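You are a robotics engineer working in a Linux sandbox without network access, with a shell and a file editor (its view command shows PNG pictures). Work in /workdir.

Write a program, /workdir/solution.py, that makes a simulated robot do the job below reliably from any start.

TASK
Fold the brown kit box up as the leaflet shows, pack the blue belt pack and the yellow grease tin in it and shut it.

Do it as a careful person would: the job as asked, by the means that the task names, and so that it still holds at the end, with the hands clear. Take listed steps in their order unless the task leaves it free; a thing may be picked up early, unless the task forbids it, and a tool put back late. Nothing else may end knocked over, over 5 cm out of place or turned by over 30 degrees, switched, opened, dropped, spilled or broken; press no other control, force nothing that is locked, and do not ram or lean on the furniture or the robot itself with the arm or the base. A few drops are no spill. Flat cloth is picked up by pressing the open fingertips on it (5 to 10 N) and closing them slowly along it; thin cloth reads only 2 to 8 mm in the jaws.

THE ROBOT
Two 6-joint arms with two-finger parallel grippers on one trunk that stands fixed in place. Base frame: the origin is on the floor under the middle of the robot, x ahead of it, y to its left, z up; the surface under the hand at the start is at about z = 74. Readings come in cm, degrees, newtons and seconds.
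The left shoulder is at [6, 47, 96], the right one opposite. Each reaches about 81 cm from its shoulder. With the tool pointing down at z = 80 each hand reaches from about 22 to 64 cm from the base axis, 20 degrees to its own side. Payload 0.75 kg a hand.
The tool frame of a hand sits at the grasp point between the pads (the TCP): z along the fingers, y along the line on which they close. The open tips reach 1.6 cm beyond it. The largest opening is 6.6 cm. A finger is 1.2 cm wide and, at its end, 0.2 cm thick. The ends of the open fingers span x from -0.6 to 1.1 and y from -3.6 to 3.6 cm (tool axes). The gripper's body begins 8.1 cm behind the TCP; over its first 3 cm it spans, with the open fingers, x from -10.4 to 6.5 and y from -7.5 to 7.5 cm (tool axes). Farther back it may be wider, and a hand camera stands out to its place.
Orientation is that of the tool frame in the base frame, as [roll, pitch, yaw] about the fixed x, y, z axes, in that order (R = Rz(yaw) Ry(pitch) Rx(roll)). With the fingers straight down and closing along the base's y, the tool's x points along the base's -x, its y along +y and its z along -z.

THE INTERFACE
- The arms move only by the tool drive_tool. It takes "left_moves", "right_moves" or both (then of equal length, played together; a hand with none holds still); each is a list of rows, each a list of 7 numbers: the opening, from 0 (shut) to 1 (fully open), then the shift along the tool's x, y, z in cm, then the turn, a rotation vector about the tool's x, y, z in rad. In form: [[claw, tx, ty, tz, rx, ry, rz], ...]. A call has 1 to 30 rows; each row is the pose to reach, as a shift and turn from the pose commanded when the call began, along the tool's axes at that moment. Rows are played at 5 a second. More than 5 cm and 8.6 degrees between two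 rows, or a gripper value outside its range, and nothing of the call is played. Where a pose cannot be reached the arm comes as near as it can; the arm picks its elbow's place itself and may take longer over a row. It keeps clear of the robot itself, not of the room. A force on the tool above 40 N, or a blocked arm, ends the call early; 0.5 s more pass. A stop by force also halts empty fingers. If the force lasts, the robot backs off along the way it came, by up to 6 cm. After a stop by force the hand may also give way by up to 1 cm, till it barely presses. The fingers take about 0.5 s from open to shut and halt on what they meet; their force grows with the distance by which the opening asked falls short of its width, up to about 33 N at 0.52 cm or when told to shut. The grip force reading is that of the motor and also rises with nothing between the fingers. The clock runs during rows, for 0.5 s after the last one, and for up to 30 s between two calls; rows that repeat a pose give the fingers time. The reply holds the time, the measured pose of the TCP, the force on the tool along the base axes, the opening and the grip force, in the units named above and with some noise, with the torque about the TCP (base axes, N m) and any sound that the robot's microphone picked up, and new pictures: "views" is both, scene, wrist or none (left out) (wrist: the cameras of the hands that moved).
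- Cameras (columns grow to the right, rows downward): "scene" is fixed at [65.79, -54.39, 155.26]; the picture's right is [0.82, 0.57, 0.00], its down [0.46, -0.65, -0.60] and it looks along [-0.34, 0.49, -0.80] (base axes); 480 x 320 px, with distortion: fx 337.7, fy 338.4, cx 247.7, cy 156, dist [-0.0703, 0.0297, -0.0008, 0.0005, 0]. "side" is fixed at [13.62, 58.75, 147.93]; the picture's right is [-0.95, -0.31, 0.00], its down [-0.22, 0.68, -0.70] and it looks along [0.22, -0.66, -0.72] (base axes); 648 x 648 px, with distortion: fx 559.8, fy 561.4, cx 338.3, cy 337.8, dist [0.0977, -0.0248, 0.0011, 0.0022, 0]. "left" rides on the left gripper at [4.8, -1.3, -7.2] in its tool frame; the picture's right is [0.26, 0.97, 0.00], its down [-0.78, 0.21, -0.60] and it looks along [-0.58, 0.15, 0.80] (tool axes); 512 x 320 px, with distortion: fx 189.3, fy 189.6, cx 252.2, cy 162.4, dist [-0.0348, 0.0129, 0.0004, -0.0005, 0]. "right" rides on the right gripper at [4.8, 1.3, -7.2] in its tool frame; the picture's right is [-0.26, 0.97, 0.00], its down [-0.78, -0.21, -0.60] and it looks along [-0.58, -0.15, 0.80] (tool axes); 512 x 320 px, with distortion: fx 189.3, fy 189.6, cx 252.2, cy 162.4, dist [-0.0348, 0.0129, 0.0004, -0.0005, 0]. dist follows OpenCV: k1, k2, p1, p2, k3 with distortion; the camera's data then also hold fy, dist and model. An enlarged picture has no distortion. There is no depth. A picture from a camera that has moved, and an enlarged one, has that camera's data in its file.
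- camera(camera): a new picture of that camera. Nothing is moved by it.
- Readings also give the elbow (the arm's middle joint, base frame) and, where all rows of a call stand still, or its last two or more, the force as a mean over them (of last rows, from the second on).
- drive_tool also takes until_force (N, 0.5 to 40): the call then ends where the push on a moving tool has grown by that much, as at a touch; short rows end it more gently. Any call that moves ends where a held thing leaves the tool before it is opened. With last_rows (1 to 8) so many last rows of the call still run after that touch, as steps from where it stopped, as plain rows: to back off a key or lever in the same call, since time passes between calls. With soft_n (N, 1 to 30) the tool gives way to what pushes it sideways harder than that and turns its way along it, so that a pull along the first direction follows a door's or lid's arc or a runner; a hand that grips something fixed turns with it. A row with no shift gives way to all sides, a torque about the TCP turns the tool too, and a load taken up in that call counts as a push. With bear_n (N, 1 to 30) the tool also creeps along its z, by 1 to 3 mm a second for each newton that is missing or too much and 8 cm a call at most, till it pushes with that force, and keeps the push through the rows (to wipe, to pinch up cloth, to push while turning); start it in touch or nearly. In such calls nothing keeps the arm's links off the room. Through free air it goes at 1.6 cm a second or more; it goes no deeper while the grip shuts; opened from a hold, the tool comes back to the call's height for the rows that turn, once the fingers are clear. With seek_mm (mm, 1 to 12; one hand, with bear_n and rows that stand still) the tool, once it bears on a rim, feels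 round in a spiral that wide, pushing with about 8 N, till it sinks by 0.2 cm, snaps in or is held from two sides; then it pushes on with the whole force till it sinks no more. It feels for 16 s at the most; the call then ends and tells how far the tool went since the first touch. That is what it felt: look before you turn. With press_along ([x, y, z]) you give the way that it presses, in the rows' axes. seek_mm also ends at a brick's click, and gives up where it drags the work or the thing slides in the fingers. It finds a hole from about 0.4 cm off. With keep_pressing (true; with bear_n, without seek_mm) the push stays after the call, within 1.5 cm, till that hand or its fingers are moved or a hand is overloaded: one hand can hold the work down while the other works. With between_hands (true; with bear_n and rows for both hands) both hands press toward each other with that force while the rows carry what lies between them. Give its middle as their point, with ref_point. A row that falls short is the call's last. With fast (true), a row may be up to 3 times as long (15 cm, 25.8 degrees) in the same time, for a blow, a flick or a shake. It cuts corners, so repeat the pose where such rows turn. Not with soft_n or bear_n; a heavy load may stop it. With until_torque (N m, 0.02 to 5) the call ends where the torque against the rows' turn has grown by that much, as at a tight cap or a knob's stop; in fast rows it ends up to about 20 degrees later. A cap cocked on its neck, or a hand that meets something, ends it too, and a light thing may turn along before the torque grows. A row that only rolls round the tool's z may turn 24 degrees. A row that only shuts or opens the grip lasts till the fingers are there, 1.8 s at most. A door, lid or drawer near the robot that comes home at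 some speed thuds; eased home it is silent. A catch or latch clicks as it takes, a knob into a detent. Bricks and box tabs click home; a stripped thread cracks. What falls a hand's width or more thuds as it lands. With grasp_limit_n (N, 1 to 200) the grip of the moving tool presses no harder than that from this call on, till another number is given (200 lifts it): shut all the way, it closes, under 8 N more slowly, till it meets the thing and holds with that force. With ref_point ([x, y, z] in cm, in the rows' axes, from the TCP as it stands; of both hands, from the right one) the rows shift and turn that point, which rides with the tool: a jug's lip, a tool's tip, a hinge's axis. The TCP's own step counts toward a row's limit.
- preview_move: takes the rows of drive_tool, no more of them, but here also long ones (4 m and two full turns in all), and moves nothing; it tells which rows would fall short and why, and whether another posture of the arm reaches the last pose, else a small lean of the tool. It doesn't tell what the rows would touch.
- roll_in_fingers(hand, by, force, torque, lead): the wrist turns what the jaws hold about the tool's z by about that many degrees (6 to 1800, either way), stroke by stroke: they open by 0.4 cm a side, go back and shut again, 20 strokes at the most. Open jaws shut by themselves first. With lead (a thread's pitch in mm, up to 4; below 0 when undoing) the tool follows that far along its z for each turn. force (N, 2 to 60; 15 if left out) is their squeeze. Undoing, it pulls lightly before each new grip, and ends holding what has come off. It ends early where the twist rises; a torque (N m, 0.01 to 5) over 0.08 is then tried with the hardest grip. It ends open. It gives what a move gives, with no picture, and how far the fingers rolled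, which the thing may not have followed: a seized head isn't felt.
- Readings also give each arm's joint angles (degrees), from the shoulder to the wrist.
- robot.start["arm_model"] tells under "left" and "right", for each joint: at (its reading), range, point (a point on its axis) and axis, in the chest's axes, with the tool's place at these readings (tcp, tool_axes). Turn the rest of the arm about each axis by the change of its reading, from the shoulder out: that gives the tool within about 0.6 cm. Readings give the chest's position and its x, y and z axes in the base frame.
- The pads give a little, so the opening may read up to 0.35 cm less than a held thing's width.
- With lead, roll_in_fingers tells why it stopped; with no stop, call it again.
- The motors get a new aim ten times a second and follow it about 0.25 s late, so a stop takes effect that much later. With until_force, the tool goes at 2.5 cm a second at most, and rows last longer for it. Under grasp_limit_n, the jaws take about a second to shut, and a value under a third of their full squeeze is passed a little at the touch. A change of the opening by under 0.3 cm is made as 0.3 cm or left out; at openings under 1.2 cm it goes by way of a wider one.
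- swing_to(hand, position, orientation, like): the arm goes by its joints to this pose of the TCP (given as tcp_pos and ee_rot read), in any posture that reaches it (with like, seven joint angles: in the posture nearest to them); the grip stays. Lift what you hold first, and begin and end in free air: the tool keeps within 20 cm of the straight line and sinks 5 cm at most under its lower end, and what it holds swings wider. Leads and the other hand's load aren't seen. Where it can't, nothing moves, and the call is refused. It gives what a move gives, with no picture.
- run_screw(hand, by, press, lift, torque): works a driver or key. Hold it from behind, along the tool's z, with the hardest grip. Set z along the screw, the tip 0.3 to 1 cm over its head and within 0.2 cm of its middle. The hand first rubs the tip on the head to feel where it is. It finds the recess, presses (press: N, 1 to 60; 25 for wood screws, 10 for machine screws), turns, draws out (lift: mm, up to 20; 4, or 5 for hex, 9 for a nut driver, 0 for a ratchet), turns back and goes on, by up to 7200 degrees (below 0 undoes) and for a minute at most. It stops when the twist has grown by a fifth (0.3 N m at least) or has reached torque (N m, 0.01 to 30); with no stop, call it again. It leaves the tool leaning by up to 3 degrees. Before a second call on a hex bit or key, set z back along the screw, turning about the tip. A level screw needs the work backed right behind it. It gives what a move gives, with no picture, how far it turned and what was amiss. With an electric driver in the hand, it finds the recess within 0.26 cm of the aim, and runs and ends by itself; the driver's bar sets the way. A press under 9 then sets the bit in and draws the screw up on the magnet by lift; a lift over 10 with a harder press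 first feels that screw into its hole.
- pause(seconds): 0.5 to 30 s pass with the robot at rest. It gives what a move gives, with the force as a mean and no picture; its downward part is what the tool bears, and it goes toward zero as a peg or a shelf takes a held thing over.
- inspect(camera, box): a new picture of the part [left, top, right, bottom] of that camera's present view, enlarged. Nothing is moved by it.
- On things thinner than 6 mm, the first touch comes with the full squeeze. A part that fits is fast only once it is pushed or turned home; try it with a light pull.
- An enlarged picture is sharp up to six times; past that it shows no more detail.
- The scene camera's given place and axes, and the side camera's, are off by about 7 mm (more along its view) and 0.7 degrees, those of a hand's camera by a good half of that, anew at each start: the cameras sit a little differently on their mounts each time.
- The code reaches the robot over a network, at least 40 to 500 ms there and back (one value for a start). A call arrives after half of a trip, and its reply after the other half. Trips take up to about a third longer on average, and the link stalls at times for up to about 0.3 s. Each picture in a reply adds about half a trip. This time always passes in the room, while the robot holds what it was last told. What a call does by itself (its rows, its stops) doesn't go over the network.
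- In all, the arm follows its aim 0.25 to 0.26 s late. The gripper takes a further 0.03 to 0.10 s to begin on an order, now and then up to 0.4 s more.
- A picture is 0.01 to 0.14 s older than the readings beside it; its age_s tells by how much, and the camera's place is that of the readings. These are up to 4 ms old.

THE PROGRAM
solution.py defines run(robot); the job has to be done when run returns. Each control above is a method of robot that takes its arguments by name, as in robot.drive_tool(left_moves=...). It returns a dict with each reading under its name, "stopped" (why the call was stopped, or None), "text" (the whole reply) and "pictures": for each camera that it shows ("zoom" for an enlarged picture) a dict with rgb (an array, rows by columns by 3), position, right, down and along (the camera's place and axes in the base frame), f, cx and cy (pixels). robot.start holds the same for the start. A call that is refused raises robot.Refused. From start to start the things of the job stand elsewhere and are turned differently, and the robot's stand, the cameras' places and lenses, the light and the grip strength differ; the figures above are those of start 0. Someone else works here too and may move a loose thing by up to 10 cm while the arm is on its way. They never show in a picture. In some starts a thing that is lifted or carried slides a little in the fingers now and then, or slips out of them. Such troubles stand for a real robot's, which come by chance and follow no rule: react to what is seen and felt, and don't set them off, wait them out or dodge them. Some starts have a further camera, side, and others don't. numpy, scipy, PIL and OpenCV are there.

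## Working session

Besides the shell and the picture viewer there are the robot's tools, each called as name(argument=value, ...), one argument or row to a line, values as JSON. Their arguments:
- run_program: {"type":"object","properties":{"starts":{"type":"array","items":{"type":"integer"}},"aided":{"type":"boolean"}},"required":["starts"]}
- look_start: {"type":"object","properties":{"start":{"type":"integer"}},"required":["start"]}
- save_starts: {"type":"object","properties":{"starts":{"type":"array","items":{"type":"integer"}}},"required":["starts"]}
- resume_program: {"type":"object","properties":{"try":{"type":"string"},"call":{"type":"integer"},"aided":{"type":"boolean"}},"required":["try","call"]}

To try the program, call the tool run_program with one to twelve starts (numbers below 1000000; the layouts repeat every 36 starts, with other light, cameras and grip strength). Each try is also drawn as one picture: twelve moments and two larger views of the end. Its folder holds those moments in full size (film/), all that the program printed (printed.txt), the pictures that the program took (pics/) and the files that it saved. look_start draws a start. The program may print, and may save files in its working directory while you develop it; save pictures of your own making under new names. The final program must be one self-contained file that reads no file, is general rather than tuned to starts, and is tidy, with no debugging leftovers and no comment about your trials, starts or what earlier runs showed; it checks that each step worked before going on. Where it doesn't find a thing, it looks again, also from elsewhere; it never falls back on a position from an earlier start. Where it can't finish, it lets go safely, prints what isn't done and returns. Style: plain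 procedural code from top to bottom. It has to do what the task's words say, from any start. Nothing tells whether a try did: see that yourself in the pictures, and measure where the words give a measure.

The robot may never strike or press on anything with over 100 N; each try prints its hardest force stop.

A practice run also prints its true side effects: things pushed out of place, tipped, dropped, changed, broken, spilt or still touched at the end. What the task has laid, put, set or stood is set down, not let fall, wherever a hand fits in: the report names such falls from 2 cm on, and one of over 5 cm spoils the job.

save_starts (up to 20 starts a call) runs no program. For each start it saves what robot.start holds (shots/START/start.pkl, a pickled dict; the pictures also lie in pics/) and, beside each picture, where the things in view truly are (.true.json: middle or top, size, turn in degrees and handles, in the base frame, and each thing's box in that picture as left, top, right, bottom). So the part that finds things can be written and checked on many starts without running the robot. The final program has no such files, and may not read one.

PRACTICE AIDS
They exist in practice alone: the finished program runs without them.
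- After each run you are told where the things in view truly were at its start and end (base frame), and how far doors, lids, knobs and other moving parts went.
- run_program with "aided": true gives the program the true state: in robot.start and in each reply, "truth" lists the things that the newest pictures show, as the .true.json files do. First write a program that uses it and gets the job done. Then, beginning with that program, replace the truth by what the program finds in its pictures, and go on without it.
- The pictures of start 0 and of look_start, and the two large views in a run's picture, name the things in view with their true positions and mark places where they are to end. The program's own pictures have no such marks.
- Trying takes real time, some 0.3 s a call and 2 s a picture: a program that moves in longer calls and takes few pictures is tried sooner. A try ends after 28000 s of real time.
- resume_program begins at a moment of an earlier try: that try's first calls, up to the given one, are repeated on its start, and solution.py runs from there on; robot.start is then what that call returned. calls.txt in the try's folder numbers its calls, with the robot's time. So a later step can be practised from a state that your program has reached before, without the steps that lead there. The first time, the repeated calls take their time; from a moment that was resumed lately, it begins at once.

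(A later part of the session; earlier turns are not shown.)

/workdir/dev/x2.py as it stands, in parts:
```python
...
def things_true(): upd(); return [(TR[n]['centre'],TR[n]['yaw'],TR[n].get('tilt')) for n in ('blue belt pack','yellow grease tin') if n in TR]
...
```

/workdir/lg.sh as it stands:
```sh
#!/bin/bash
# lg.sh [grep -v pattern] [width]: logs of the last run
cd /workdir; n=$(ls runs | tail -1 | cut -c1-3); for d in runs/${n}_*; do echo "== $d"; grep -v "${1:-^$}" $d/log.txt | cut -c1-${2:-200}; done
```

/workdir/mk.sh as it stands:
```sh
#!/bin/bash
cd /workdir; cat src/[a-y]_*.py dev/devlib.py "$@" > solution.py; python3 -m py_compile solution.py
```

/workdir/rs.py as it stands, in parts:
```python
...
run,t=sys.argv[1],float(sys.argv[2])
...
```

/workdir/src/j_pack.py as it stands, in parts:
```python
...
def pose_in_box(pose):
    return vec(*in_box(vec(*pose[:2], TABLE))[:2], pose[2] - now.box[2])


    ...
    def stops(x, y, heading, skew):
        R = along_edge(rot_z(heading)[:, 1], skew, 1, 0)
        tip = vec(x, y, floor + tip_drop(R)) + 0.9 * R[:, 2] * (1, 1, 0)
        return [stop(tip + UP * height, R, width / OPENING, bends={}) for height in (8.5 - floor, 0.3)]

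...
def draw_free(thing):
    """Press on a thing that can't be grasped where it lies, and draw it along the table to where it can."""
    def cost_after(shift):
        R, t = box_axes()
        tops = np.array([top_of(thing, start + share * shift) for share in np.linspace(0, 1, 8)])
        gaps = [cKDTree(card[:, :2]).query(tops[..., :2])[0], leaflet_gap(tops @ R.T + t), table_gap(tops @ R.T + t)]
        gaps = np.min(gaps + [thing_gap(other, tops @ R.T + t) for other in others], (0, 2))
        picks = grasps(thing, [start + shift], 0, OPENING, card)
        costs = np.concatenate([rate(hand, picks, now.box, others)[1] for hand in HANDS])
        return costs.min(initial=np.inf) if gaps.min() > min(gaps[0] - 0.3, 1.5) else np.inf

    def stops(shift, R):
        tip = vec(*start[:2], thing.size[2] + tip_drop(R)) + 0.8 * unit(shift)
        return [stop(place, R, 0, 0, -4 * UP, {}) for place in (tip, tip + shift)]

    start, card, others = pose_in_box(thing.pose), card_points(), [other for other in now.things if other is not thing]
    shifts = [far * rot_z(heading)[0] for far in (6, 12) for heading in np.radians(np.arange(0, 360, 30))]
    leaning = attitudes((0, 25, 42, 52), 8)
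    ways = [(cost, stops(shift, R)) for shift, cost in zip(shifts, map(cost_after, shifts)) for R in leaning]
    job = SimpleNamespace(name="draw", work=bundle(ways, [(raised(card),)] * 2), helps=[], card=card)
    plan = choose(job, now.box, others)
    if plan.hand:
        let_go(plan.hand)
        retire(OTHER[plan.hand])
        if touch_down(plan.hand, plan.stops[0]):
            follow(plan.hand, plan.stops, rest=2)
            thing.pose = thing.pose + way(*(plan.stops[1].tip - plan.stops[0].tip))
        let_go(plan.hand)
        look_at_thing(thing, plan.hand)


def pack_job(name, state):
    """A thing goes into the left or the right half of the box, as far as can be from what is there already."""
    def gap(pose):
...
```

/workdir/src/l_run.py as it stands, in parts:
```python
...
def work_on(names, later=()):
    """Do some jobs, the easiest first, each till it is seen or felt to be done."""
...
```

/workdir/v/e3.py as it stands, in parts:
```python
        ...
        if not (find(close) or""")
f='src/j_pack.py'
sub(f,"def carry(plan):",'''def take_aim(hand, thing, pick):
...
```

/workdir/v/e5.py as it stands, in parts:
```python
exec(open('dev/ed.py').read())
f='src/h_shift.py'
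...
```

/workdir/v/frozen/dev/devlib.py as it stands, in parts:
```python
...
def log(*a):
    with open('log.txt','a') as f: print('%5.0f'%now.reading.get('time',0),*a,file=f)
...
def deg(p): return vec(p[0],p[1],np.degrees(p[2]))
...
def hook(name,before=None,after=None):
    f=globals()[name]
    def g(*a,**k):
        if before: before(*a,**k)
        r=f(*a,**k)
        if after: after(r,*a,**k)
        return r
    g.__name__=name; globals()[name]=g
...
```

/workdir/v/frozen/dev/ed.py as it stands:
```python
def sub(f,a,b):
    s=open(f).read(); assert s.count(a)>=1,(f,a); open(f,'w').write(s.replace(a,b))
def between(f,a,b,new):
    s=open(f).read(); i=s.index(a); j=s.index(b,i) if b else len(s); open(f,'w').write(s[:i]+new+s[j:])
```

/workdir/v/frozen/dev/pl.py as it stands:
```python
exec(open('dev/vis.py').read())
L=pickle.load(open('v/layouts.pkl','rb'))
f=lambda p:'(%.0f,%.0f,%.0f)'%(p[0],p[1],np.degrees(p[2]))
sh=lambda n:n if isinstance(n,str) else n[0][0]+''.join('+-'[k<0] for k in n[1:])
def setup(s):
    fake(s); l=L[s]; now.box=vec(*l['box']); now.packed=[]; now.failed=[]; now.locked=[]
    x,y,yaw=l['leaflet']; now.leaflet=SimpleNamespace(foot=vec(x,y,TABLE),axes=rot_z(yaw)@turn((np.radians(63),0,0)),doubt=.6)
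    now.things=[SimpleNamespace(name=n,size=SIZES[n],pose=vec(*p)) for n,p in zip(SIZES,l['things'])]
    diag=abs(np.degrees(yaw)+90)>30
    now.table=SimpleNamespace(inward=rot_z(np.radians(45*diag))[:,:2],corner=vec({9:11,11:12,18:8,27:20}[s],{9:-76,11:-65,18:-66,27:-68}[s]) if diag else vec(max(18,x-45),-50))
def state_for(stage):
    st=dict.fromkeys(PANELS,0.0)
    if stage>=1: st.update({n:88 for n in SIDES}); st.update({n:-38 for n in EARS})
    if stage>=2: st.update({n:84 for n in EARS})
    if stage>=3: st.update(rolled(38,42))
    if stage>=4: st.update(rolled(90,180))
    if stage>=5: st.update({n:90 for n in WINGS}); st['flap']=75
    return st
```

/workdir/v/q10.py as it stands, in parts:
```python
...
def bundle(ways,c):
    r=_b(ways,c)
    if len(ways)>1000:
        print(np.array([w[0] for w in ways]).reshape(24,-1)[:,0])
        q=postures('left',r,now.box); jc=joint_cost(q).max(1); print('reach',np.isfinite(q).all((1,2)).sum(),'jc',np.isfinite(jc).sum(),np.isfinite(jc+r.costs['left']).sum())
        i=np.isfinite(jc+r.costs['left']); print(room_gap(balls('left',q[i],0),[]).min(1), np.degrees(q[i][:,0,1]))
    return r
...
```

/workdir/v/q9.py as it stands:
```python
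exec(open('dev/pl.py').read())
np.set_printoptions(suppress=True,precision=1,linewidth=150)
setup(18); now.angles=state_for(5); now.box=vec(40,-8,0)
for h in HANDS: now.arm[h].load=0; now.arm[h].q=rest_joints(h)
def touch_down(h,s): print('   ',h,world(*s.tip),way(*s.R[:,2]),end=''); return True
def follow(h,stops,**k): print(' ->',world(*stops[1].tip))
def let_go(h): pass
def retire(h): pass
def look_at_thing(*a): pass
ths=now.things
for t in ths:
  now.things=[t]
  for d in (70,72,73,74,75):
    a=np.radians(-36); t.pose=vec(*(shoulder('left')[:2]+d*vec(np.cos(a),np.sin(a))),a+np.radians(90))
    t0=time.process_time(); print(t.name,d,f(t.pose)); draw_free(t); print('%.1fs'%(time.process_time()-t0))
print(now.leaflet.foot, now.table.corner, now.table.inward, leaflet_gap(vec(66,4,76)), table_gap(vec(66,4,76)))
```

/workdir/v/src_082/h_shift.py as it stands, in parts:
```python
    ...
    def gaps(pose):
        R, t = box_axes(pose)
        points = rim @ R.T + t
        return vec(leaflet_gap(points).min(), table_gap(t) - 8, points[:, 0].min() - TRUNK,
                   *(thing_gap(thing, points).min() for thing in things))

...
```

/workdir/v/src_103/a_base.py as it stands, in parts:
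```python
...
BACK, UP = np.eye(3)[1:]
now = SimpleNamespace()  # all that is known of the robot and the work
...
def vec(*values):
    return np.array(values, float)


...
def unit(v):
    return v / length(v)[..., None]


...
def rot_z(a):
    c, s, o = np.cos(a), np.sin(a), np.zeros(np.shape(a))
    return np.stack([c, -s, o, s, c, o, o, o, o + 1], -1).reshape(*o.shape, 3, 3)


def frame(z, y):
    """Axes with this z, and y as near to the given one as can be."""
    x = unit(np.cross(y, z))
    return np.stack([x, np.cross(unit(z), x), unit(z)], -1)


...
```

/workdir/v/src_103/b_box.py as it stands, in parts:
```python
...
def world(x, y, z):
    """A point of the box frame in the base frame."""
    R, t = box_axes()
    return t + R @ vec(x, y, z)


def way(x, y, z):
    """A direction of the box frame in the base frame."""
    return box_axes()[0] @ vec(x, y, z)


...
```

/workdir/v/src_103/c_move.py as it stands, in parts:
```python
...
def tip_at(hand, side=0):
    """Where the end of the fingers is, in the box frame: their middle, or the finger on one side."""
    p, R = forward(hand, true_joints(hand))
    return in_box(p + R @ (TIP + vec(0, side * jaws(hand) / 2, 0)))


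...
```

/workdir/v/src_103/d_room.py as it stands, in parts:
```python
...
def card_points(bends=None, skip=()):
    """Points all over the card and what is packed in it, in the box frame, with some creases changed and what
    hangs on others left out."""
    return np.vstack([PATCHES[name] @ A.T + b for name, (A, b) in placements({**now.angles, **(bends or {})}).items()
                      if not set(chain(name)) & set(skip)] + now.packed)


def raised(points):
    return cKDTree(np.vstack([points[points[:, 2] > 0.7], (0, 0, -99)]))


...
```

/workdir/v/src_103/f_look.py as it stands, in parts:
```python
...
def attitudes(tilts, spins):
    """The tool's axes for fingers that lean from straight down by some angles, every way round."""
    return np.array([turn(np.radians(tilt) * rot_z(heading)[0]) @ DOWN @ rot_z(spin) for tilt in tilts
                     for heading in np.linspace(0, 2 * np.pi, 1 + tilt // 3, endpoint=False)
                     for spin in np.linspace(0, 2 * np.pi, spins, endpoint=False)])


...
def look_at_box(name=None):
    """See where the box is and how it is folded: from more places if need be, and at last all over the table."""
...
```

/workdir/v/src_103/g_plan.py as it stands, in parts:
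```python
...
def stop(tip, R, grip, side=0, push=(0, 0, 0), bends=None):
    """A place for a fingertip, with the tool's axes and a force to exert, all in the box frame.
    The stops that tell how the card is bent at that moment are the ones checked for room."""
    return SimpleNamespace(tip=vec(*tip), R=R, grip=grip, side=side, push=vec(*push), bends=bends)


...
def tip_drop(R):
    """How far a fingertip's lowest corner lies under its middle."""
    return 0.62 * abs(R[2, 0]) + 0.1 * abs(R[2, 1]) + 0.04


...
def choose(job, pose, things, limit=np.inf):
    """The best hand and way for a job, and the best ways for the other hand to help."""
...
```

```bash
cd /workdir && python3 - <<'E'
exec(open('dev/ed.py').read())
between('src/j_pack.py','''    def stops(shift, R):''','''    start, card, others''','''    def stops(shift, R):
        place, steeper = vec(*start[:2], thing.size[2]) + 0.8 * unit(shift), frame(R[:, 2] - 0.3 * UP, R[:, 1])
        return [stop(tip + UP * tip_drop(A), A, 0, 0, -4 * UP, {}) for tip, A in ((place, R), (place + shift, steeper))]

''')
sub('src/j_pack.py','''thing.pose + way(*(plan.stops[1].tip - plan.stops[0].tip))''','''vec(*world(*plan.stops[1].tip)[:2], thing.pose[2])''')
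sub('src/j_pack.py','for far in (6, 12) for','for far in (6, 10, 14) for')
E
python3 v/q9.py
cat > dev/y99.py <<'E'
hook('draw_free',before=lambda t: log('DRAW',deg(t.pose)),after=lambda r,t: log('DRAWN',deg(t.pose),things_true()))
def exp():
    work_on(['grease tin'],['lid'])
    work_on(['lid'])
E
./rs.py 093_start54 1116 dev/y99.py dev/strict.py
```

```text
belt pack 70 (63,6,54)
    left [61.8  5.9 76.5] [ 0.8 -0.1 -0.6] -> [47.8  5.9 76.4]
1.1s
belt pack 72 (64,5,54)
    left [63.6  4.3 76.4] [ 0.6 -0.3 -0.7] -> [54.9 -0.7 76.4]
1.1s
belt pack 73 (65,4,54)
1.1s
belt pack 74 (66,4,54)
1.0s
belt pack 75 (67,3,54)
1.1s
grease tin 70 (63,6,54)
    left [61.8  5.9 76.5] [ 0.6 -0.3 -0.7] -> [51.8  5.9 76.4]
1.4s
grease tin 72 (64,5,54)
    left [63.4  4.7 76.5] [ 0.6 -0.3 -0.7] -> [53.4  4.7 76.4]
1.4s
grease tin 73 (65,4,54)
    left [64.3  4.1 76.2] [ 0.6 -0.3 -0.7] -> [54.3  4.1 76.2]
1.4s
grease tin 74 (66,4,54)
1.4s
grease tin 75 (67,3,54)
1.4s
[48.  24.9 74. ] [  8. -66.] [[ 0.7 -0.7]
 [ 0.7  0.7]
 [ 0.   0. ]] 6.04831003298363 22.159379566434062
call 381 [['381', '1116.5', 's', 'camera']] runs/093_start54/ck_381_1116.pkl
```

```bash
cd /workdir && python3 - <<'E'
exec(open('dev/ed.py').read())
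between('src/j_pack.py','''    def stops(shift, R):''','''    plan = choose(job''','''    def stops(shift, ahead, R):
        place, steeper = vec(*start[:2], thing.size[2]) + ahead * unit(shift), frame(R[:, 2] - 0.3 * UP, R[:, 1])
        return [stop(tip + UP * tip_drop(A), A, 0, 0, -4 * UP, {}) for tip, A in ((place, R), (place + shift, steeper))]

    start, card, others = pose_in_box(thing.pose), card_points(), [other for other in now.things if other is not thing]
    shifts = [far * rot_z(heading)[0] for far in (6, 10, 14) for heading in np.radians(np.arange(0, 360, 30))]
    easiest = sorted(zip(map(cost_after, shifts), shifts), key=lambda option: option[0])[:10]
    ways = [(cost + ahead, stops(shift, ahead, R))
            for (cost, shift), ahead, R in product(easiest, (0, 1.4), attitudes((0, 25, 42, 52), 8))]
    job = SimpleNamespace(name="draw", work=bundle(ways, [(raised(card),)] * 2), helps=[], card=card)
''')
E
python3 v/q9.py; ./rs.py 093_start54 1116 dev/y99.py dev/strict.py
```

```text
belt pack 70 (63,6,54)
    left [62.6  5.9 76.5] [ 0.8 -0.1 -0.6] -> [48.6  5.9 76.4]
0.7s
belt pack 72 (64,5,54)
    left [64.2  4.7 76.5] [ 0.6 -0.3 -0.7] -> [55.6 -0.3 76.4]
0.7s
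belt pack 73 (65,4,54)
0.7s
belt pack 74 (66,4,54)
0.7s
belt pack 75 (67,3,54)
0.7s
grease tin 70 (63,6,54)
    left [62.6  5.9 76.5] [ 0.6 -0.3 -0.7] -> [52.6  5.9 76.4]
1.0s
grease tin 72 (64,5,54)
    left [64.2  4.7 76.5] [ 0.6 -0.3 -0.7] -> [54.2  4.7 76.4]
1.0s
grease tin 73 (65,4,54)
    left [63.7  4.1 76.5] [ 0.6 -0.3 -0.7] -> [53.7  4.1 76.4]
1.1s
grease tin 74 (66,4,54)
    left [64.5  3.5 76.5] [ 0.5 -0.6 -0.6] -> [58.5  3.5 76.4]
1.0s
grease tin 75 (67,3,54)
1.1s
[48.  24.9 74. ] [  8. -66.] [[ 0.7 -0.7]
 [ 0.7  0.7]
 [ 0.   0. ]] 6.04831003298363 22.159379566434062
call 381 [['381', '1116.5', 's', 'camera']] runs/093_start54/ck_381_1116.pkl
```

resume_program(
  try="093_start54",
  call=381,
  aided=true,
)

```text
start 54: the program ran to its end; ended at 1267 s after 76 calls; force stops 0; side effects: none; picture: runs/104_start54/film.png
truly, at the start (base frame, cm): brown kit box middle [33.6, 12.9, 74.1], turned 31.0 degrees; blue belt pack middle [56.6, -14.5, 75.0], turned 172.0 degrees; brown kit box inside top [33.5, 13.0, 74.3], turned 31.0 degrees; yellow grease tin middle [58.0, 6.9, 75.0], turned -154.0 degrees; leaflet middle [54.0, 32.9, 87.3], turned -45.0 degrees; brown kit box right back ear middle [38.3, 27.8, 74.1], turned to 0.0 degrees (shut 90.0, open 0.0); brown kit box back wall middle [28.2, 21.7, 74.1], turned to -0.0 degrees (shut 90.0, open 0.0); brown kit box right side middle [43.7, 19.0, 74.1], turned to 0.0 degrees (shut 90.0, open 0.0); brown kit box right lid wing middle [32.1, 35.9, 74.1], turned to 0.0 degrees (shut 90.0, open 0.0); brown kit box lid middle [23.1, 30.1, 74.1], turned to 0.0 degrees (shut 90.0, open 0.0); folded orange t-shirt middle [61.8, -77.9, 76.9], turned -134.0 degrees; brown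 kit box left back ear middle [18.1, 15.5, 74.1], turned to 0.0 degrees (shut 90.0, open 0.0); folded orange t-shirt middle [61.8, -79.0, 74.9], turned -136.0 degrees; brown kit box right front ear middle [49.0, 10.2, 74.1], turned to -0.0 degrees (shut 90.0, open 0.0); brown kit box front wall middle [38.9, 4.1, 74.1], turned to -0.0 degrees (shut 90.0, open 0.0); brown kit box left side middle [23.4, 6.8, 74.1], turned to 0.0 degrees (shut 90.0, open 0.0)
truly, at the end (base frame, cm): brown kit box middle [40.5, -9.3, 74.1], turned 0.0 degrees; blue belt pack middle [44.4, -9.3, 75.3], turned -90.0 degrees; brown kit box inside top [40.5, -9.1, 74.3], turned 0.0 degrees; yellow grease tin middle [66.3, 4.0, 75.0], turned -151.0 degrees; brown kit box right lid wing middle [49.2, 11.2, 76.2], turned to 90.7 degrees (shut 90.0, open 0.0); brown kit box right back ear middle [46.8, -2.0, 76.8], turned to 91.6 degrees (shut 90.0, open 0.0); brown kit box right side middle [49.7, -9.3, 76.8], turned to 89.3 degrees (shut 90.0, open 0.0); brown kit box lid middle [40.5, 10.9, 74.1], turned to -0.0 degrees (shut 90.0, open 0.0); brown kit box back wall middle [40.5, 1.1, 74.1], turned to 0.0 degrees (shut 90.0, open 0.0); brown kit box lid flap middle [40.5, 18.8, 76.2], turned to 69.2 degrees (shut 90.0, open 0.0); leaflet middle [54.0, 32.9, 87.3], turned -45.0 degrees; calculator middle [82.4, 16.7, 75.0], turned -36.0 degrees; brown kit box left back ear middle [34.3, -2.1, 76.8], turned to 92.7 degrees (shut 90.0, open 0.0); brown kit box left lid wing middle [31.8, 11.2, 76.2], turned to 90.9 degrees (shut 90.0, open 0.0); brown kit box wall top middle [40.5, -16.6, 79.4], turned to 90.8 degrees (shut 90.0, open 0.0); brown kit box front wall middle [40.5, -16.9,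 76.8], turned to 89.5 degrees (shut 90.0, open 0.0)
truly, parts that move: brown kit box right back ear turns from 90 (shut) to 0 (open) degrees: 0 at the start, -78.9 to 172 on the way, 91.6 at the end; brown kit box back wall turns from 90 (shut) to 0 (open) degrees: -0 at the start, -0.2 to 0.3 on the way, 0 at the end; brown kit box right side turns from 90 (shut) to 0 (open) degrees: 0 at the start, 0 to 161.6 on the way, 89.3 at the end; brown kit box right lid wing turns from 90 (shut) to 0 (open) degrees: 0 at the start, 0 to 172 on the way, 90.7 at the end; brown kit box lid turns from 90 (shut) to 0 (open) degrees: 0 at the start, -0.3 to 0.2 on the way, -0 at the end; brown kit box left back ear turns from 90 (shut) to 0 (open) degrees: 0 at the start, -78.9 to 172 on the way, 92.7 at the end; brown kit box right front ear turns from 90 (shut) to 0 (open) degrees: -0 at the start, -78.9 to 172 on the way, 89.6 at the end; brown kit box front wall turns from 90 (shut) to 0 (open) degrees: -0 at the start, -0.2 to 90.5 on the way, 89.5 at the end
Trying again, since there is no room to work on the grease tin
```

```bash
cd /workdir && ./lg.sh '^$' 220
```

```text
== runs/104_start54
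 1116 DRAW [66.85  4.98 33.01]
 1180   seen l ([66.3, 4.0, 75.0], -151.0, 0) grease tin [66.85  5.   44.  ] [24.33 15.56 48.74]
 1180 DRAWN [66.85  5.   44.  ] [([44.5, -9.3, 75.3], -91.0, 0), ([66.3, 4.0, 75.0], -151.0, 0)]
 1180 DRAW [66.85  5.   44.  ]
 1207   seen l ([66.3, 4.0, 75.0], -151.0, 0) grease tin [ 66.82   5.12 165.3 ] [ 24.29  15.67 170.04]
 1207 DRAWN [ 66.82   5.12 165.3 ] [([44.4, -9.3, 75.3], -90.0, 0), ([66.3, 4.0, 75.0], -151.0, 0)]
 1207 DRAW [ 66.82   5.12 165.3 ]
 1266   seen l ([66.3, 4.0, 75.0], -151.0, 0) grease tin [ 66.86   5.16 159.36] [ 24.32  15.72 164.09]
 1266 DRAWN [ 66.86   5.16 159.36] [([44.4, -9.3, 75.3], -90.0, 0), ([66.3, 4.0, 75.0], -151.0, 0)]
 1266 PRINT Trying again, since there is no room to work on the grease tin
 1266 END LS=90 RS=89 LB=93 RB=92 FW=90 WT=91 IW=88 LW=91 RW=91 FL=69 [([44.4, -9.3, 75.3], -90.0, 0), ([66.3, 4.0, 75.0], -151.0, 0)]
```

```bash
cd /workdir && cut -c1-260 runs/104_start54/texts.txt | head -40
```

```text
1120.8 drive_tool {'left': 0, 'right': 3}  RS=89 LB=93 RB=92 FW=90 WT=91 LW=91 RW=90 FL=69 W=6.6/6.6 ([38.2, 61.1, 0.0, 33.7, -12.1, 57.1, 108.9], [-7.7, 7.2, 1.3]) ([25.4, -15.5, 0.0, 118.1, -5.2, 78.9, 24.6], [-0.1, 0.2, 2.6])
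1124.3 drive_tool {'left': 13, 'right': 0}  RS=89 LB=93 RB=92 FW=90 WT=91 LW=91 RW=90 FL=69 W=0.0/6.6 ([42.6, 64.8, 0.0, 48.3, -52.5, 25.5, 71.5], [-0.2, -0.9, 1.8]) ([25.4, -15.5, 0.0, 118.3, -5.2, 78.7, 24.6], [1.1, -0.6, 2.3])
1125.9 drive_tool {'left': 4, 'right': 0}  RS=89 LB=93 RB=92 FW=90 WT=91 LW=91 RW=90 FL=69 W=0.0/6.6 ([42.6, 66.8, 0.0, 47.7, -55.4, 24.6, 74.2], [-5.3, 6.2, 5.3]) ([25.4, -15.5, 0.0, 118.3, -5.2, 78.7, 24.6], [-0.1, 0.2, 1.5])
1130.0 drive_tool {'left': 16, 'right': 0}  LS=90 RS=89 LB=93 RB=92 FW=90 WT=91 LW=91 RW=93 FL=69 W=0.0/6.6 ([47.6, 52.7, 0.0, 72.3, -48.8, 26.5, 75.0], [6.6, -5.5, -4.6]) ([25.5, -15.5, 0.0, 118.4, -5.2, 78.7, 24.6], [-0.4, -0.5, 2.0])
1131.5 drive_tool {'left': 3, 'right': 0}  LS=90 RS=89 LB=93 RB=92 FW=90 WT=91 LW=91 RW=91 FL=69 W=0.0/6.6 ([47.5, 50.8, 0.0, 72.7, -47.0, 27.0, 72.9], [5.6, -7.0, -5.1]) ([25.5, -15.5, 0.0, 118.4, -5.2, 78.7, 24.6], [0.5, 0.2, 1.2])
1135.0 drive_tool {'left': 12, 'right': 0}  LS=90 RS=89 LB=93 RB=92 FW=90 WT=91 LW=91 RW=91 FL=69 W=6.6/6.6 ([47.3, 35.8, 0.0, 79.4, -21.0, 39.9, 90.4], [5.7, -4.8, -1.9]) ([25.5, -15.4, 0.0, 118.5, -5.2, 78.7, 24.6], [-0.2, -0.5, 1.3])
1137.9 drive_tool {'left': 7, 'right': 0}  LS=90 RS=89 LB=93 RB=92 FW=90 WT=91 LW=91 RW=91 FL=69 W=6.6/6.6 ([38.2, 57.3, 0.0, 38.5, 2.2, 69.4, 68.8], [-10.8, 8.2, 0.5]) ([25.5, -15.4, 0.0, 118.5, -5.2, 78.7, 24.6], [0.2, 0.1, 1.1])
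1142.4 drive_tool {'left': 15, 'right': 0}  LS=90 RS=89 LB=93 RB=92 FW=90 WT=91 LW=91 RW=91 FL=69 W=6.6/6.6 ([38.5, 42.8, 0.0, 72.1, -16.0, 37.7, 150.4], [9.0, -5.2, -1.6]) ([25.5, -15.4, 0.0, 118.6, -5.2, 78.7, 24.6], [-0.9, -0.5, 1.1])
1147.5 drive_tool {'left': 18, 'right': 0}  LS=90 RS=89 LB=93 RB=92 FW=90 WT=91 LW=91 RW=91 FL=69 W=6.6/6.6 ([26.2, -18.0, 0.0, 106.5, -1.9, 89.8, 21.4], [3.0, -1.8, 2.2]) ([25.5, -15.4, 0.0, 118.6, -5.2, 78.7, 24.7], [0.2, -0.8, 0.3])
1149.0 drive_tool {'left': 0, 'right': 3}  LS=90 RS=89 LB=93 RB=92 FW=90 WT=91 LW=91 RW=91 FL=69 W=6.6/6.6 ([26.1, -18.3, 0.0, 106.7, -1.7, 89.9, 21.3], [3.6, -3.4, 2.4]) ([25.6, -17.7, 0.0, 106.4, -5.3, 92.3, 24.7], [0.4, 0.2, -3.9])
1151.1 drive_tool {'left': 0, 'right': 6}  LS=90 RS=89 LB=93 RB=92 FW=90 WT=91 LW=91 RW=91 FL=69 W=6.6/6.6 ([26.0, -18.3, 0.0, 106.8, -1.7, 89.9, 21.3], [3.0, -3.2, 1.5]) ([44.8, -14.4, 0.0, 99.9, -5.3, 96.3, 44.0], [-3.1, -3.8, -3.4])
1154.2 drive_tool {'left': 0, 'right': 8}  LS=90 RS=89 LB=93 RB=92 FW=90 WT=91 LW=91 RW=91 FL=69 W=6.6/6.6 ([26.0, -18.4, 0.0, 106.8, -1.7, 89.9, 21.3], [2.9, -2.6, 1.6]) ([42.6, -9.3, 0.0, 96.6, -17.4, 80.7, 17.3], [-3.9, -2.2, -2.4])
1157.2 drive_tool {'left': 0, 'right': 8}  LS=90 RS=89 LB=93 RB=92 FW=90 WT=91 LW=91 RW=91 FL=69 W=6.6/6.6 ([26.0, -18.4, 0.0, 106.9, -1.7, 89.9, 21.3], [2.8, -1.4, 0.9]) ([69.0, 0.3, 0.0, 90.0, -35.2, 79.5, 71.4], [-2.5, -6.3, -3.3])
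1160.1 drive_tool {'left': 0, 'right': 7}  LS=90 RS=89 LB=93 RB=92 FW=90 WT=91 IW=88 LW=91 RW=91 FL=69 W=6.6/6.6 ([26.0, -18.4, 0.0, 106.9, -1.7, 89.9, 21.3], [2.3, -2.2, 1.6]) ([58.7, 19.5, 0.0, 59.3, -9.8, 88.2, 67.2], [-5.4, -7.0, -5.2])
1163.1 drive_tool {'left': 0, 'right': 8}  LS=90 RS=89 LB=93 RB=92 FW=90 WT=91 IW=88 LW=91 RW=91 FL=69 W=6.6/6.6 ([25.9, -18.4, 0.0, 106.9, -1.7, 89.9, 21.3], [2.1, -1.3, 0.1]) ([60.4, 15.7, 0.0, 63.4, -5.4, 102.0, 99.5], [4.4, 6.6, 3.1])
1166.3 drive_tool {'left': 0, 'right': 9}  LS=90 RS=89 LB=93 RB=92 FW=90 WT=91 IW=88 LW=91 RW=91 FL=69 W=6.6/6.6 ([25.9, -18.4, 0.0, 107.0, -1.7, 89.9, 21.3], [0.8, -0.2, 0.2]) ([26.4, -17.7, 0.0, 105.8, -5.5, 92.4, 25.4], [3.2, 3.1, 1.8])
1168.4 drive_tool {'left': 6, 'right': 0}  LS=90 RS=89 LB=93 RB=92 FW=90 WT=91 IW=88 LW=91 RW=91 FL=69 W=6.6/6.6 ([45.6, -15.0, 0.0, 100.7, -2.1, 93.4, 40.7], [-2.3, 3.4, -3.1]) ([26.4, -17.8, 0.0, 106.0, -5.5, 92.4, 25.3], [4.4, 2.9, 2.4])
1171.5 drive_tool {'left': 8, 'right': 0}  LS=90 RS=89 LB=93 RB=92 FW=90 WT=91 IW=88 LW=91 RW=91 FL=69 W=6.6/6.6 ([42.9, -10.1, 0.0, 97.7, -14.0, 77.7, 14.1], [-3.4, 1.8, -2.9]) ([26.4, -17.8, 0.0, 106.1, -5.5, 92.4, 25.3], [3.1, 2.6, 2.9])
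1174.6 drive_tool {'left': 8, 'right': 0}  LS=90 RS=89 LB=93 RB=92 FW=90 WT=91 IW=88 LW=91 RW=91 FL=69 W=6.6/6.6 ([69.6, 0.0, 0.0, 90.5, -31.9, 76.7, 68.0], [-0.8, 6.2, -3.2]) ([26.3, -17.9, 0.0, 106.2, -5.5, 92.4, 25.3], [2.6, 2.1, 1.7])
1179.8 drive_tool {'left': 17, 'right': 0}  LS=90 RS=89 LB=93 RB=92 FW=90 WT=91 IW=88 LW=91 RW=91 FL=69 W=6.6/6.6 ([38.3, 61.0, 0.0, 33.8, -11.9, 57.0, 108.9], [-11.6, 9.9, 1.1]) ([26.3, -17.9, 0.0, 106.3, -5.5, 92.4, 25.2], [2.9, 1.6, 1.8])
1183.2 drive_tool {'left': 0, 'right': 3}  LS=90 RS=89 LB=93 RB=92 FW=90 WT=91 IW=88 LW=91 RW=91 FL=69 W=6.6/6.6 ([38.2, 61.1, 0.0, 33.7, -11.9, 57.0, 108.9], [-10.3, 7.9, 0.9]) ([26.1, -15.6, 0.0, 118.0, -5.4, 79.2, 25.0], [0.3, 0.9, 2.4])
1186.7 drive_tool {'left': 13, 'right': 0}  LS=90 RS=89 LB=93 RB=92 FW=90 WT=91 IW=88 LW=91 RW=91 FL=69 W=0.0/6.6 ([42.5, 65.0, 0.0, 47.8, -51.9, 25.4, 70.7], [1.5, 0.0, 1.4]) ([26.0, -15.6, 0.0, 118.2, -5.4, 79.0, 25.1], [0.8, 0.1, 1.9])
1188.4 drive_tool {'left': 4, 'right': 0}  LS=90 RS=89 LB=93 RB=92 FW=90 WT=91 IW=88 LW=91 RW=91 FL=69 W=0.0/6.6 ([42.6, 66.9, 0.0, 47.3, -54.4, 24.6, 73.4], [-6.5, 6.2, 5.4]) ([26.0, -15.5, 0.0, 118.2, -5.4, 79.0, 25.1], [0.0, 0.9, 1.7])
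1192.5 drive_tool {'left': 16, 'right': 0}  LS=90 RS=89 LB=93 RB=92 FW=90 WT=91 IW=88 LW=91 RW=91 FL=69 W=0.0/6.6 ([47.7, 52.7, 0.0, 72.6, -49.7, 26.3, 75.7], [5.9, -6.0, -4.3]) ([26.0, -15.5, 0.0, 118.3, -5.4, 79.0, 25.1], [1.1, 1.3, 1.5])
1194.1 drive_tool {'left': 3, 'right': 0}  LS=90 RS=89 LB=93 RB=92 FW=90 WT=91 IW=88 LW=91 RW=91 FL=69 W=0.0/6.6 ([47.7, 51.0, 0.0, 72.7, -47.0, 27.3, 72.6], [3.8, -3.5, -5.2]) ([26.0, -15.5, 0.0, 118.3, -5.4, 79.0, 25.1], [1.1, 0.5, 1.5])
1199.2 drive_tool {'left': 20, 'right': 0}  LS=90 RS=89 LB=93 RB=92 FW=90 WT=91 IW=88 LW=91 RW=91 FL=69 W=6.6/6.6 ([38.3, 44.8, 0.0, 68.2, 10.6, 39.3, 97.9], [-1.1, 0.3, 1.7]) ([26.0, -15.5, 0.0, 118.4, -5.4, 79.0, 25.0], [0.1, 0.4, 0.7])
1203.8 drive_tool {'left': 15, 'right': 0}  LS=90 RS=89 LB=93 RB=92 FW=90 WT=91 IW=88 LW=91 RW=91 FL=69 W=6.6/6.6 ([47.9, 40.5, 0.0, 68.7, -19.8, 45.8, 52.6], [5.8, -5.7, -2.6]) ([26.0, -15.5, 0.0, 118.5, -5.4, 79.0, 25.0], [-0.4, 0.3, 1.2])
1207.1 drive_tool {'left': 9, 'right': 0}  LS=90 RS=89 LB=93 RB=92 FW=90 WT=91 IW=88 LW=91 RW=91 FL=69 W=6.6/6.6 ([39.8, 59.3, 0.0, 34.3, -12.9, 58.8, 74.4], [-10.6, 8.3, -0.7]) ([25.9, -15.5, 0.0, 118.5, -5.4, 79.0, 25.0], [-0.4, 0.4, 1.1])
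1211.7 drive_tool {'left': 8, 'right': 0}  LS=90 RS=89 LB=93 RB=92 FW=90 WT=91 IW=88 LW=91 RW=91 FL=69 W=0.0/6.6 ([42.6, 64.7, 0.0, 48.8, -53.4, 25.0, 71.8], [1.9, -0.9, 1.8]) ([25.9, -15.5, 0.0, 118.5, -5.4, 79.0, 25.0], [-0.1, 0.6, 0.7])
1213.3 drive_tool {'left': 4, 'right': 0}  LS=90 RS=89 LB=93 RB=92 FW=90 WT=91 IW=88 LW=91 RW=91 FL=69 W=0.0/6.6 ([42.6, 66.7, 0.0, 47.8, -54.6, 24.2, 73.8], [-7.2, 6.8, 4.8]) ([25.9, -15.5, 0.0, 118.5, -5.4, 79.0, 25.0], [-0.3, -0.3, 0.6])
1217.5 drive_tool {'left': 16, 'right': 0}  LS=90 RS=89 LB=93 RB=92 FW=90 WT=91 IW=88 LW=91 RW=91 FL=69 W=0.0/6.6 ([47.5, 52.5, 0.0, 72.9, -49.1, 25.8, 75.3], [5.8, -6.1, -5.2]) ([25.9, -15.5, 0.0, 118.5, -5.4, 79.0, 25.0], [0.4, 0.0, 0.6])
1219.0 drive_tool {'left': 3, 'right': 0}  LS=90 RS=89 LB=93 RB=92 FW=90 WT=91 IW=88 LW=91 RW=91 FL=69 W=0.0/6.6 ([47.5, 50.9, 0.0, 73.1, -47.0, 26.9, 72.6], [4.0, -5.1, -4.3]) ([25.9, -15.5, 0.0, 118.5, -5.4, 79.0, 25.0], [0.1, 0.3, 1.5])
1222.5 drive_tool {'left': 12, 'right': 0}  LS=90 RS=89 LB=93 RB=92 FW=90 WT=91 IW=88 LW=91 RW=91 FL=69 W=6.6/6.6 ([47.1, 35.6, 0.0, 79.9, -21.4, 39.3, 90.8], [5.4, -6.1, -2.0]) ([25.9, -15.5, 0.0, 118.6, -5.4, 79.0, 25.0], [-1.7, 0.8, -0.4])
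1225.4 drive_tool {'left': 7, 'right': 0}  LS=90 RS=89 LB=93 RB=92 FW=90 WT=91 IW=88 LW=91 RW=91 FL=69 W=6.6/6.6 ([38.0, 56.6, 0.0, 40.1, 2.3, 68.2, 68.4], [-10.4, 8.5, -0.1]) ([25.9, -15.5, 0.0, 118.6, -5.4, 79.0, 25.0], [-0.1, 0.1, 0.7])
1229.7 drive_tool {'left': 14, 'right': 0}  LS=90 RS=89 LB=93 RB=92 FW=90 WT=91 IW=88 LW=91 RW=91 FL=69 W=6.6/6.6 ([38.9, 52.3, 0.0, 50.4, 2.6, 62.3, 140.8], [10.7, -6.7, -2.0]) ([25.9, -15.5, 0.0, 118.6, -5.4, 79.0, 25.0], [-0.9, -0.1, 0.5])
1234.5 drive_tool {'left': 16, 'right': 0}  LS=90 RS=89 LB=93 RB=92 FW=90 WT=91 IW=88 LW=91 RW=91 FL=69 W=6.6/6.6 ([26.4, -18.2, 0.0, 106.7, -2.0, 89.3, 21.8], [3.4, -2.4, 1.4]) ([25.9, -15.5, 0.0, 118.6, -5.4, 79.0, 25.0], [-0.7, 0.3, 0.1])
1236.0 drive_tool {'left': 0, 'right': 3}  LS=90 RS=89 LB=93 RB=92 FW=90 WT=91 IW=88 LW=91 RW=91 FL=69 W=6.6/6.6 ([26.3, -18.3, 0.0, 106.8, -2.0, 89.6, 21.6], [3.5, -2.2, 1.7]) ([26.0, -17.7, 0.0, 106.1, -5.3, 92.5, 24.8], [-0.3, 0.0, -3.0])
1238.1 drive_tool {'left': 0, 'right': 6}  LS=90 RS=89 LB=93 RB=92 FW=90 WT=91 IW=88 LW=91 RW=91 FL=69 W=6.6/6.6 ([26.3, -18.3, 0.0, 106.9, -2.0, 89.6, 21.6], [2.5, -2.4, 0.7]) ([44.8, -14.5, 0.0, 100.0, -5.2, 96.3, 44.1], [-2.4, -4.8, -3.1])
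1241.3 drive_tool {'left': 0, 'right': 8}  LS=90 RS=89 LB=93 RB=92 FW=90 WT=91 IW=88 LW=91 RW=91 FL=69 W=6.6/6.6 ([26.3, -18.4, 0.0, 106.9, -2.0, 89.6, 21.6], [2.1, -2.5, 1.7]) ([42.8, -9.4, 0.0, 97.0, -17.5, 80.5, 17.7], [-2.8, -2.5, -3.5])
1244.3 drive_tool {'left': 0, 'right': 8}  LS=90 RS=89 LB=93 RB=92 FW=90 WT=91 IW=88 LW=91 RW=91 FL=69 W=6.6/6.6 ([26.2, -18.4, 0.0, 107.0, -2.0, 89.6, 21.6], [1.5, -2.5, 1.0]) ([69.0, 0.3, 0.0, 90.0, -35.3, 79.5, 71.3], [-1.5, -3.5, -1.8])
```

View /workdir/runs/104_start54/film.png

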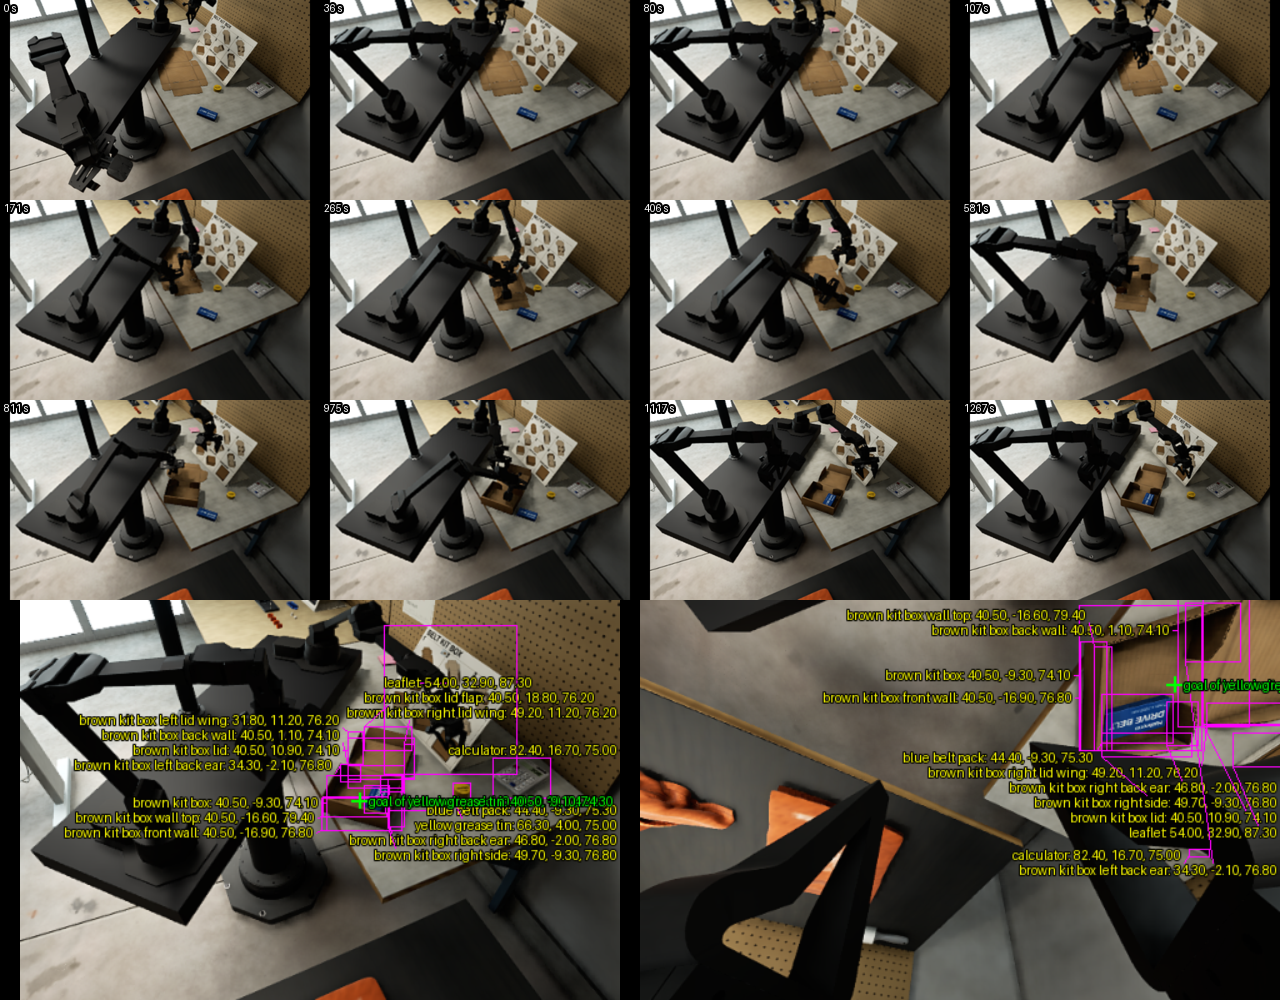

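```bash
cd /workdir && python3 - <<'E'
exec(open('dev/ed.py').read())
sub('src/j_pack.py','product(easiest, (0, 1.4),','product(easiest, (0, 0.8),')
sub('src/j_pack.py','''        return costs.min(initial=np.inf) if gaps.min()''','''        return costs.min(initial=np.inf) + 4 / (1 + gaps[-1]) if gaps.min()''')
sub('src/j_pack.py','''        look_at_thing(thing, plan.hand)


def pack_job''','''        look_at_thing(thing, plan.hand)
        look_at_box()


def pack_job''')
E
cat > dev/y99.py <<'E'
hook('draw_free',before=lambda t: log('DRAW',deg(t.pose),things_true()),after=lambda r,t: log('DRAWN',deg(t.pose),things_true()))
hook('touch_down',after=lambda r,h,s: log('  landed',h,r,world(*s.tip),way(*s.R[:,2]),tip_at(h)-s.tip))
def exp():
    for t in now.things:
        look_at_thing(t,'right'); draw_free(t)
E
./rs.py 093_start81 1000 dev/y99.py dev/strict.py
```

```text
call 355 [['355', '999.9', 's', 'camera']] runs/093_start81/ck_355_1000.pkl
```

resume_program(
  try="093_start81",
  call=355,
  aided=true,
)

```text
start 81: the program ran to its end; ended at 1053 s after 26 calls; force stops 0; side effects: none; picture: runs/105_start81/film.png
truly, at the start (base frame, cm): brown kit box middle [35.9, 12.4, 74.1], turned 47.0 degrees; blue belt pack middle [51.9, -17.9, 75.0], turned 48.0 degrees; brown kit box inside top [35.8, 12.5, 74.3], turned 47.0 degrees; yellow grease tin middle [59.2, -9.0, 75.0], turned 153.0 degrees; brown kit box left back ear middle [20.4, 10.7, 74.1], turned to 0.0 degrees (shut 90.0, open 0.0); brown kit box back wall middle [28.4, 19.4, 74.1], turned to -0.0 degrees (shut 90.0, open 0.0); brown kit box left side middle [27.9, 3.7, 74.1], turned to -0.0 degrees (shut 90.0, open 0.0); brown kit box left lid wing middle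 [13.7, 18.4, 74.1], turned to 0.0 degrees (shut 90.0, open 0.0); brown kit box lid middle [21.2, 26.0, 74.1], turned to 0.0 degrees (shut 90.0, open 0.0); brown kit box left front ear middle [35.4, -3.3, 74.1], turned to -0.0 degrees (shut 90.0, open 0.0); brown kit box front wall middle [43.5, 5.3, 74.1], turned to -0.0 degrees (shut 90.0, open 0.0); brown kit box right back ear middle [36.4, 28.0, 74.1], turned to 0.0 degrees (shut 90.0, open 0.0); brown kit box right side middle [44.0, 21.0, 74.1], turned to -0.0 degrees (shut 90.0, open 0.0); brown kit box wall top middle [45.7, 3.3, 74.1], turned to -0.0 degrees (shut 90.0, open 0.0); brown kit box right lid wing middle [28.2, 34.1, 74.1], turned to 0.0 degrees (shut 90.0, open 0.0); brown kit box inner wall middle [47.9, 1.3, 74.1], turned to -0.0 degrees (shut 90.0, open 0.0)
truly, at the end (base frame, cm): brown kit box middle [38.0, -3.8, 74.2], turned 161.0 degrees; blue belt pack middle [55.7, -21.9, 75.0], turned 48.0 degrees; brown kit box inside top [37.9, -3.9, 74.3], turned 161.0 degrees; yellow grease tin middle [59.2, -9.0, 75.0], turned 153.0 degrees; brown kit box left side middle [46.7, -6.8, 76.8], turned to 89.3 degrees (shut 90.0, open 0.0); brown kit box wall top middle [40.4, 3.2, 79.5], turned to 80.4 degrees (shut 90.0, open 0.0); brown kit box left back ear middle [41.5, -12.7, 76.9], turned to 91.4 degrees (shut 90.0, open 0.0); brown kit box front wall middle [40.5, 3.5, 76.8], turned to 89.5 degrees (shut 90.0, open 0.0); brown kit box inner wall middle [40.2, 2.8, 77.0], turned to 98.8 degrees (shut 90.0, open 0.0); brown kit box right side middle [29.3, -0.8, 76.8], turned to 89.6 degrees (shut 90.0, open 0.0); brown kit box left lid wing middle [39.6, -26.0, 76.2], turned to 88.7 degrees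 (shut 90.0, open 0.0); brown kit box right back ear middle [29.7, -8.6, 76.8], turned to 90.9 degrees (shut 90.0, open 0.0); brown kit box back wall middle [34.6, -13.5, 74.2], turned to -0.2 degrees (shut 90.0, open 0.0); brown kit box lid middle [31.4, -22.8, 74.1], turned to -0.0 degrees (shut 90.0, open 0.0); brown kit box lid flap middle [28.9, -30.3, 76.2], turned to 68.9 degrees (shut 90.0, open 0.0); brown kit box right lid wing middle [23.1, -20.3, 76.1], turned to 89.8 degrees (shut 90.0, open 0.0)
truly, parts that move: brown kit box left back ear turns from 90 (shut) to 0 (open) degrees: 0 at the start, -74.6 to 172 on the way, 91.4 at the end; brown kit box back wall turns from 90 (shut) to 0 (open) degrees: -0 at the start, -0.6 to 0.2 on the way, -0.2 at the end; brown kit box left side turns from 90 (shut) to 0 (open) degrees: -0 at the start, -0 to 160 on the way, 89.3 at the end; brown kit box left lid wing turns from 90 (shut) to 0 (open) degrees: 0 at the start, 0 to 170.7 on the way, 88.7 at the end; brown kit box lid turns from 90 (shut) to 0 (open) degrees: 0 at the start, -0.3 to 0.2 on the way, -0 at the end; brown kit box left front ear turns from 90 (shut) to 0 (open) degrees: -0 at the start, -74.6 to 172 on the way, 89.6 at the end; brown kit box front wall turns from 90 (shut) to 0 (open) degrees: -0 at the start, -0.1 to 90.6 on the way, 89.5 at the end; brown kit box right back ear turns from 90 (shut) to 0 (open) degrees: 0 at the start, -78.9 to 172 on the way, 90.9 at the end
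```

```bash
cd /workdir && ./lg.sh '^$' 220
```

```text
== runs/105_start81
 1004   seen r ([51.9, -17.9, 75.0], 48.0, 0) belt pack [ 51.88 -17.77  49.4 ] [ -17.86    8.97 -112.54]
 1004 DRAW [ 51.88 -17.77  49.4 ] [([51.9, -17.9, 75.0], 48.0, 0), ([59.2, -9.0, 75.0], 153.0, 0)]
 1014   landed right True [ 51.88 -17.77  76.19] [ 0.07  0.67 -0.74] [ 0.05 -0.14 -0.12]
 1020   seen r ([55.7, -21.9, 75.0], 48.0, 0) belt pack [ 55.59 -21.51  49.12] [ -22.56   11.38 -112.82]
 1024 DRAWN [ 55.59 -21.51  49.12] [([55.7, -21.9, 75.0], 48.0, 0), ([59.2, -9.0, 75.0], 153.0, 0)]
 1027   seen r ([59.2, -9.0, 75.0], 153.0, 0) grease tin [59.21 -8.62 69.73] [-21.95  -2.05 -92.1 ]
 1027 DRAW [59.21 -8.62 69.73] [([55.7, -21.9, 75.0], 48.0, 0), ([59.2, -9.0, 75.0], 153.0, 0)]
 1036   landed right True [59.21 -8.62 76.44] [ 0.25  0.75 -0.62] [-0.08 -0.05 -0.15]
 1048   seen r ([59.2, -9.0, 75.0], 153.0, 0) grease tin [ 59.08  -8.57 165.17] [-21.82  -2.06   3.33]
 1052 DRAWN [ 59.08  -8.57 165.17] [([55.7, -21.9, 75.0], 48.0, 0), ([59.2, -9.0, 75.0], 153.0, 0)]
 1052 END LS=89 RS=90 LB=91 RB=91 FW=90 WT=80 IW=99 LW=89 RW=90 FL=69 [([55.7, -21.9, 75.0], 48.0, 0), ([59.2, -9.0, 75.0], 153.0, 0)]
```

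```bash
cd /workdir && ./mk.sh dev/x2.py && (nohup python3 dev/sim.py 3 0 1 2 3 4 5 6 7 8 9 10 11 12 13 14 15 16 17 18 19 20 21 22 23 24 25 26 27 28 29 30 31 32 33 34 35 > v/sim3.txt 2>&1 &)
```

```text
(no output)
```

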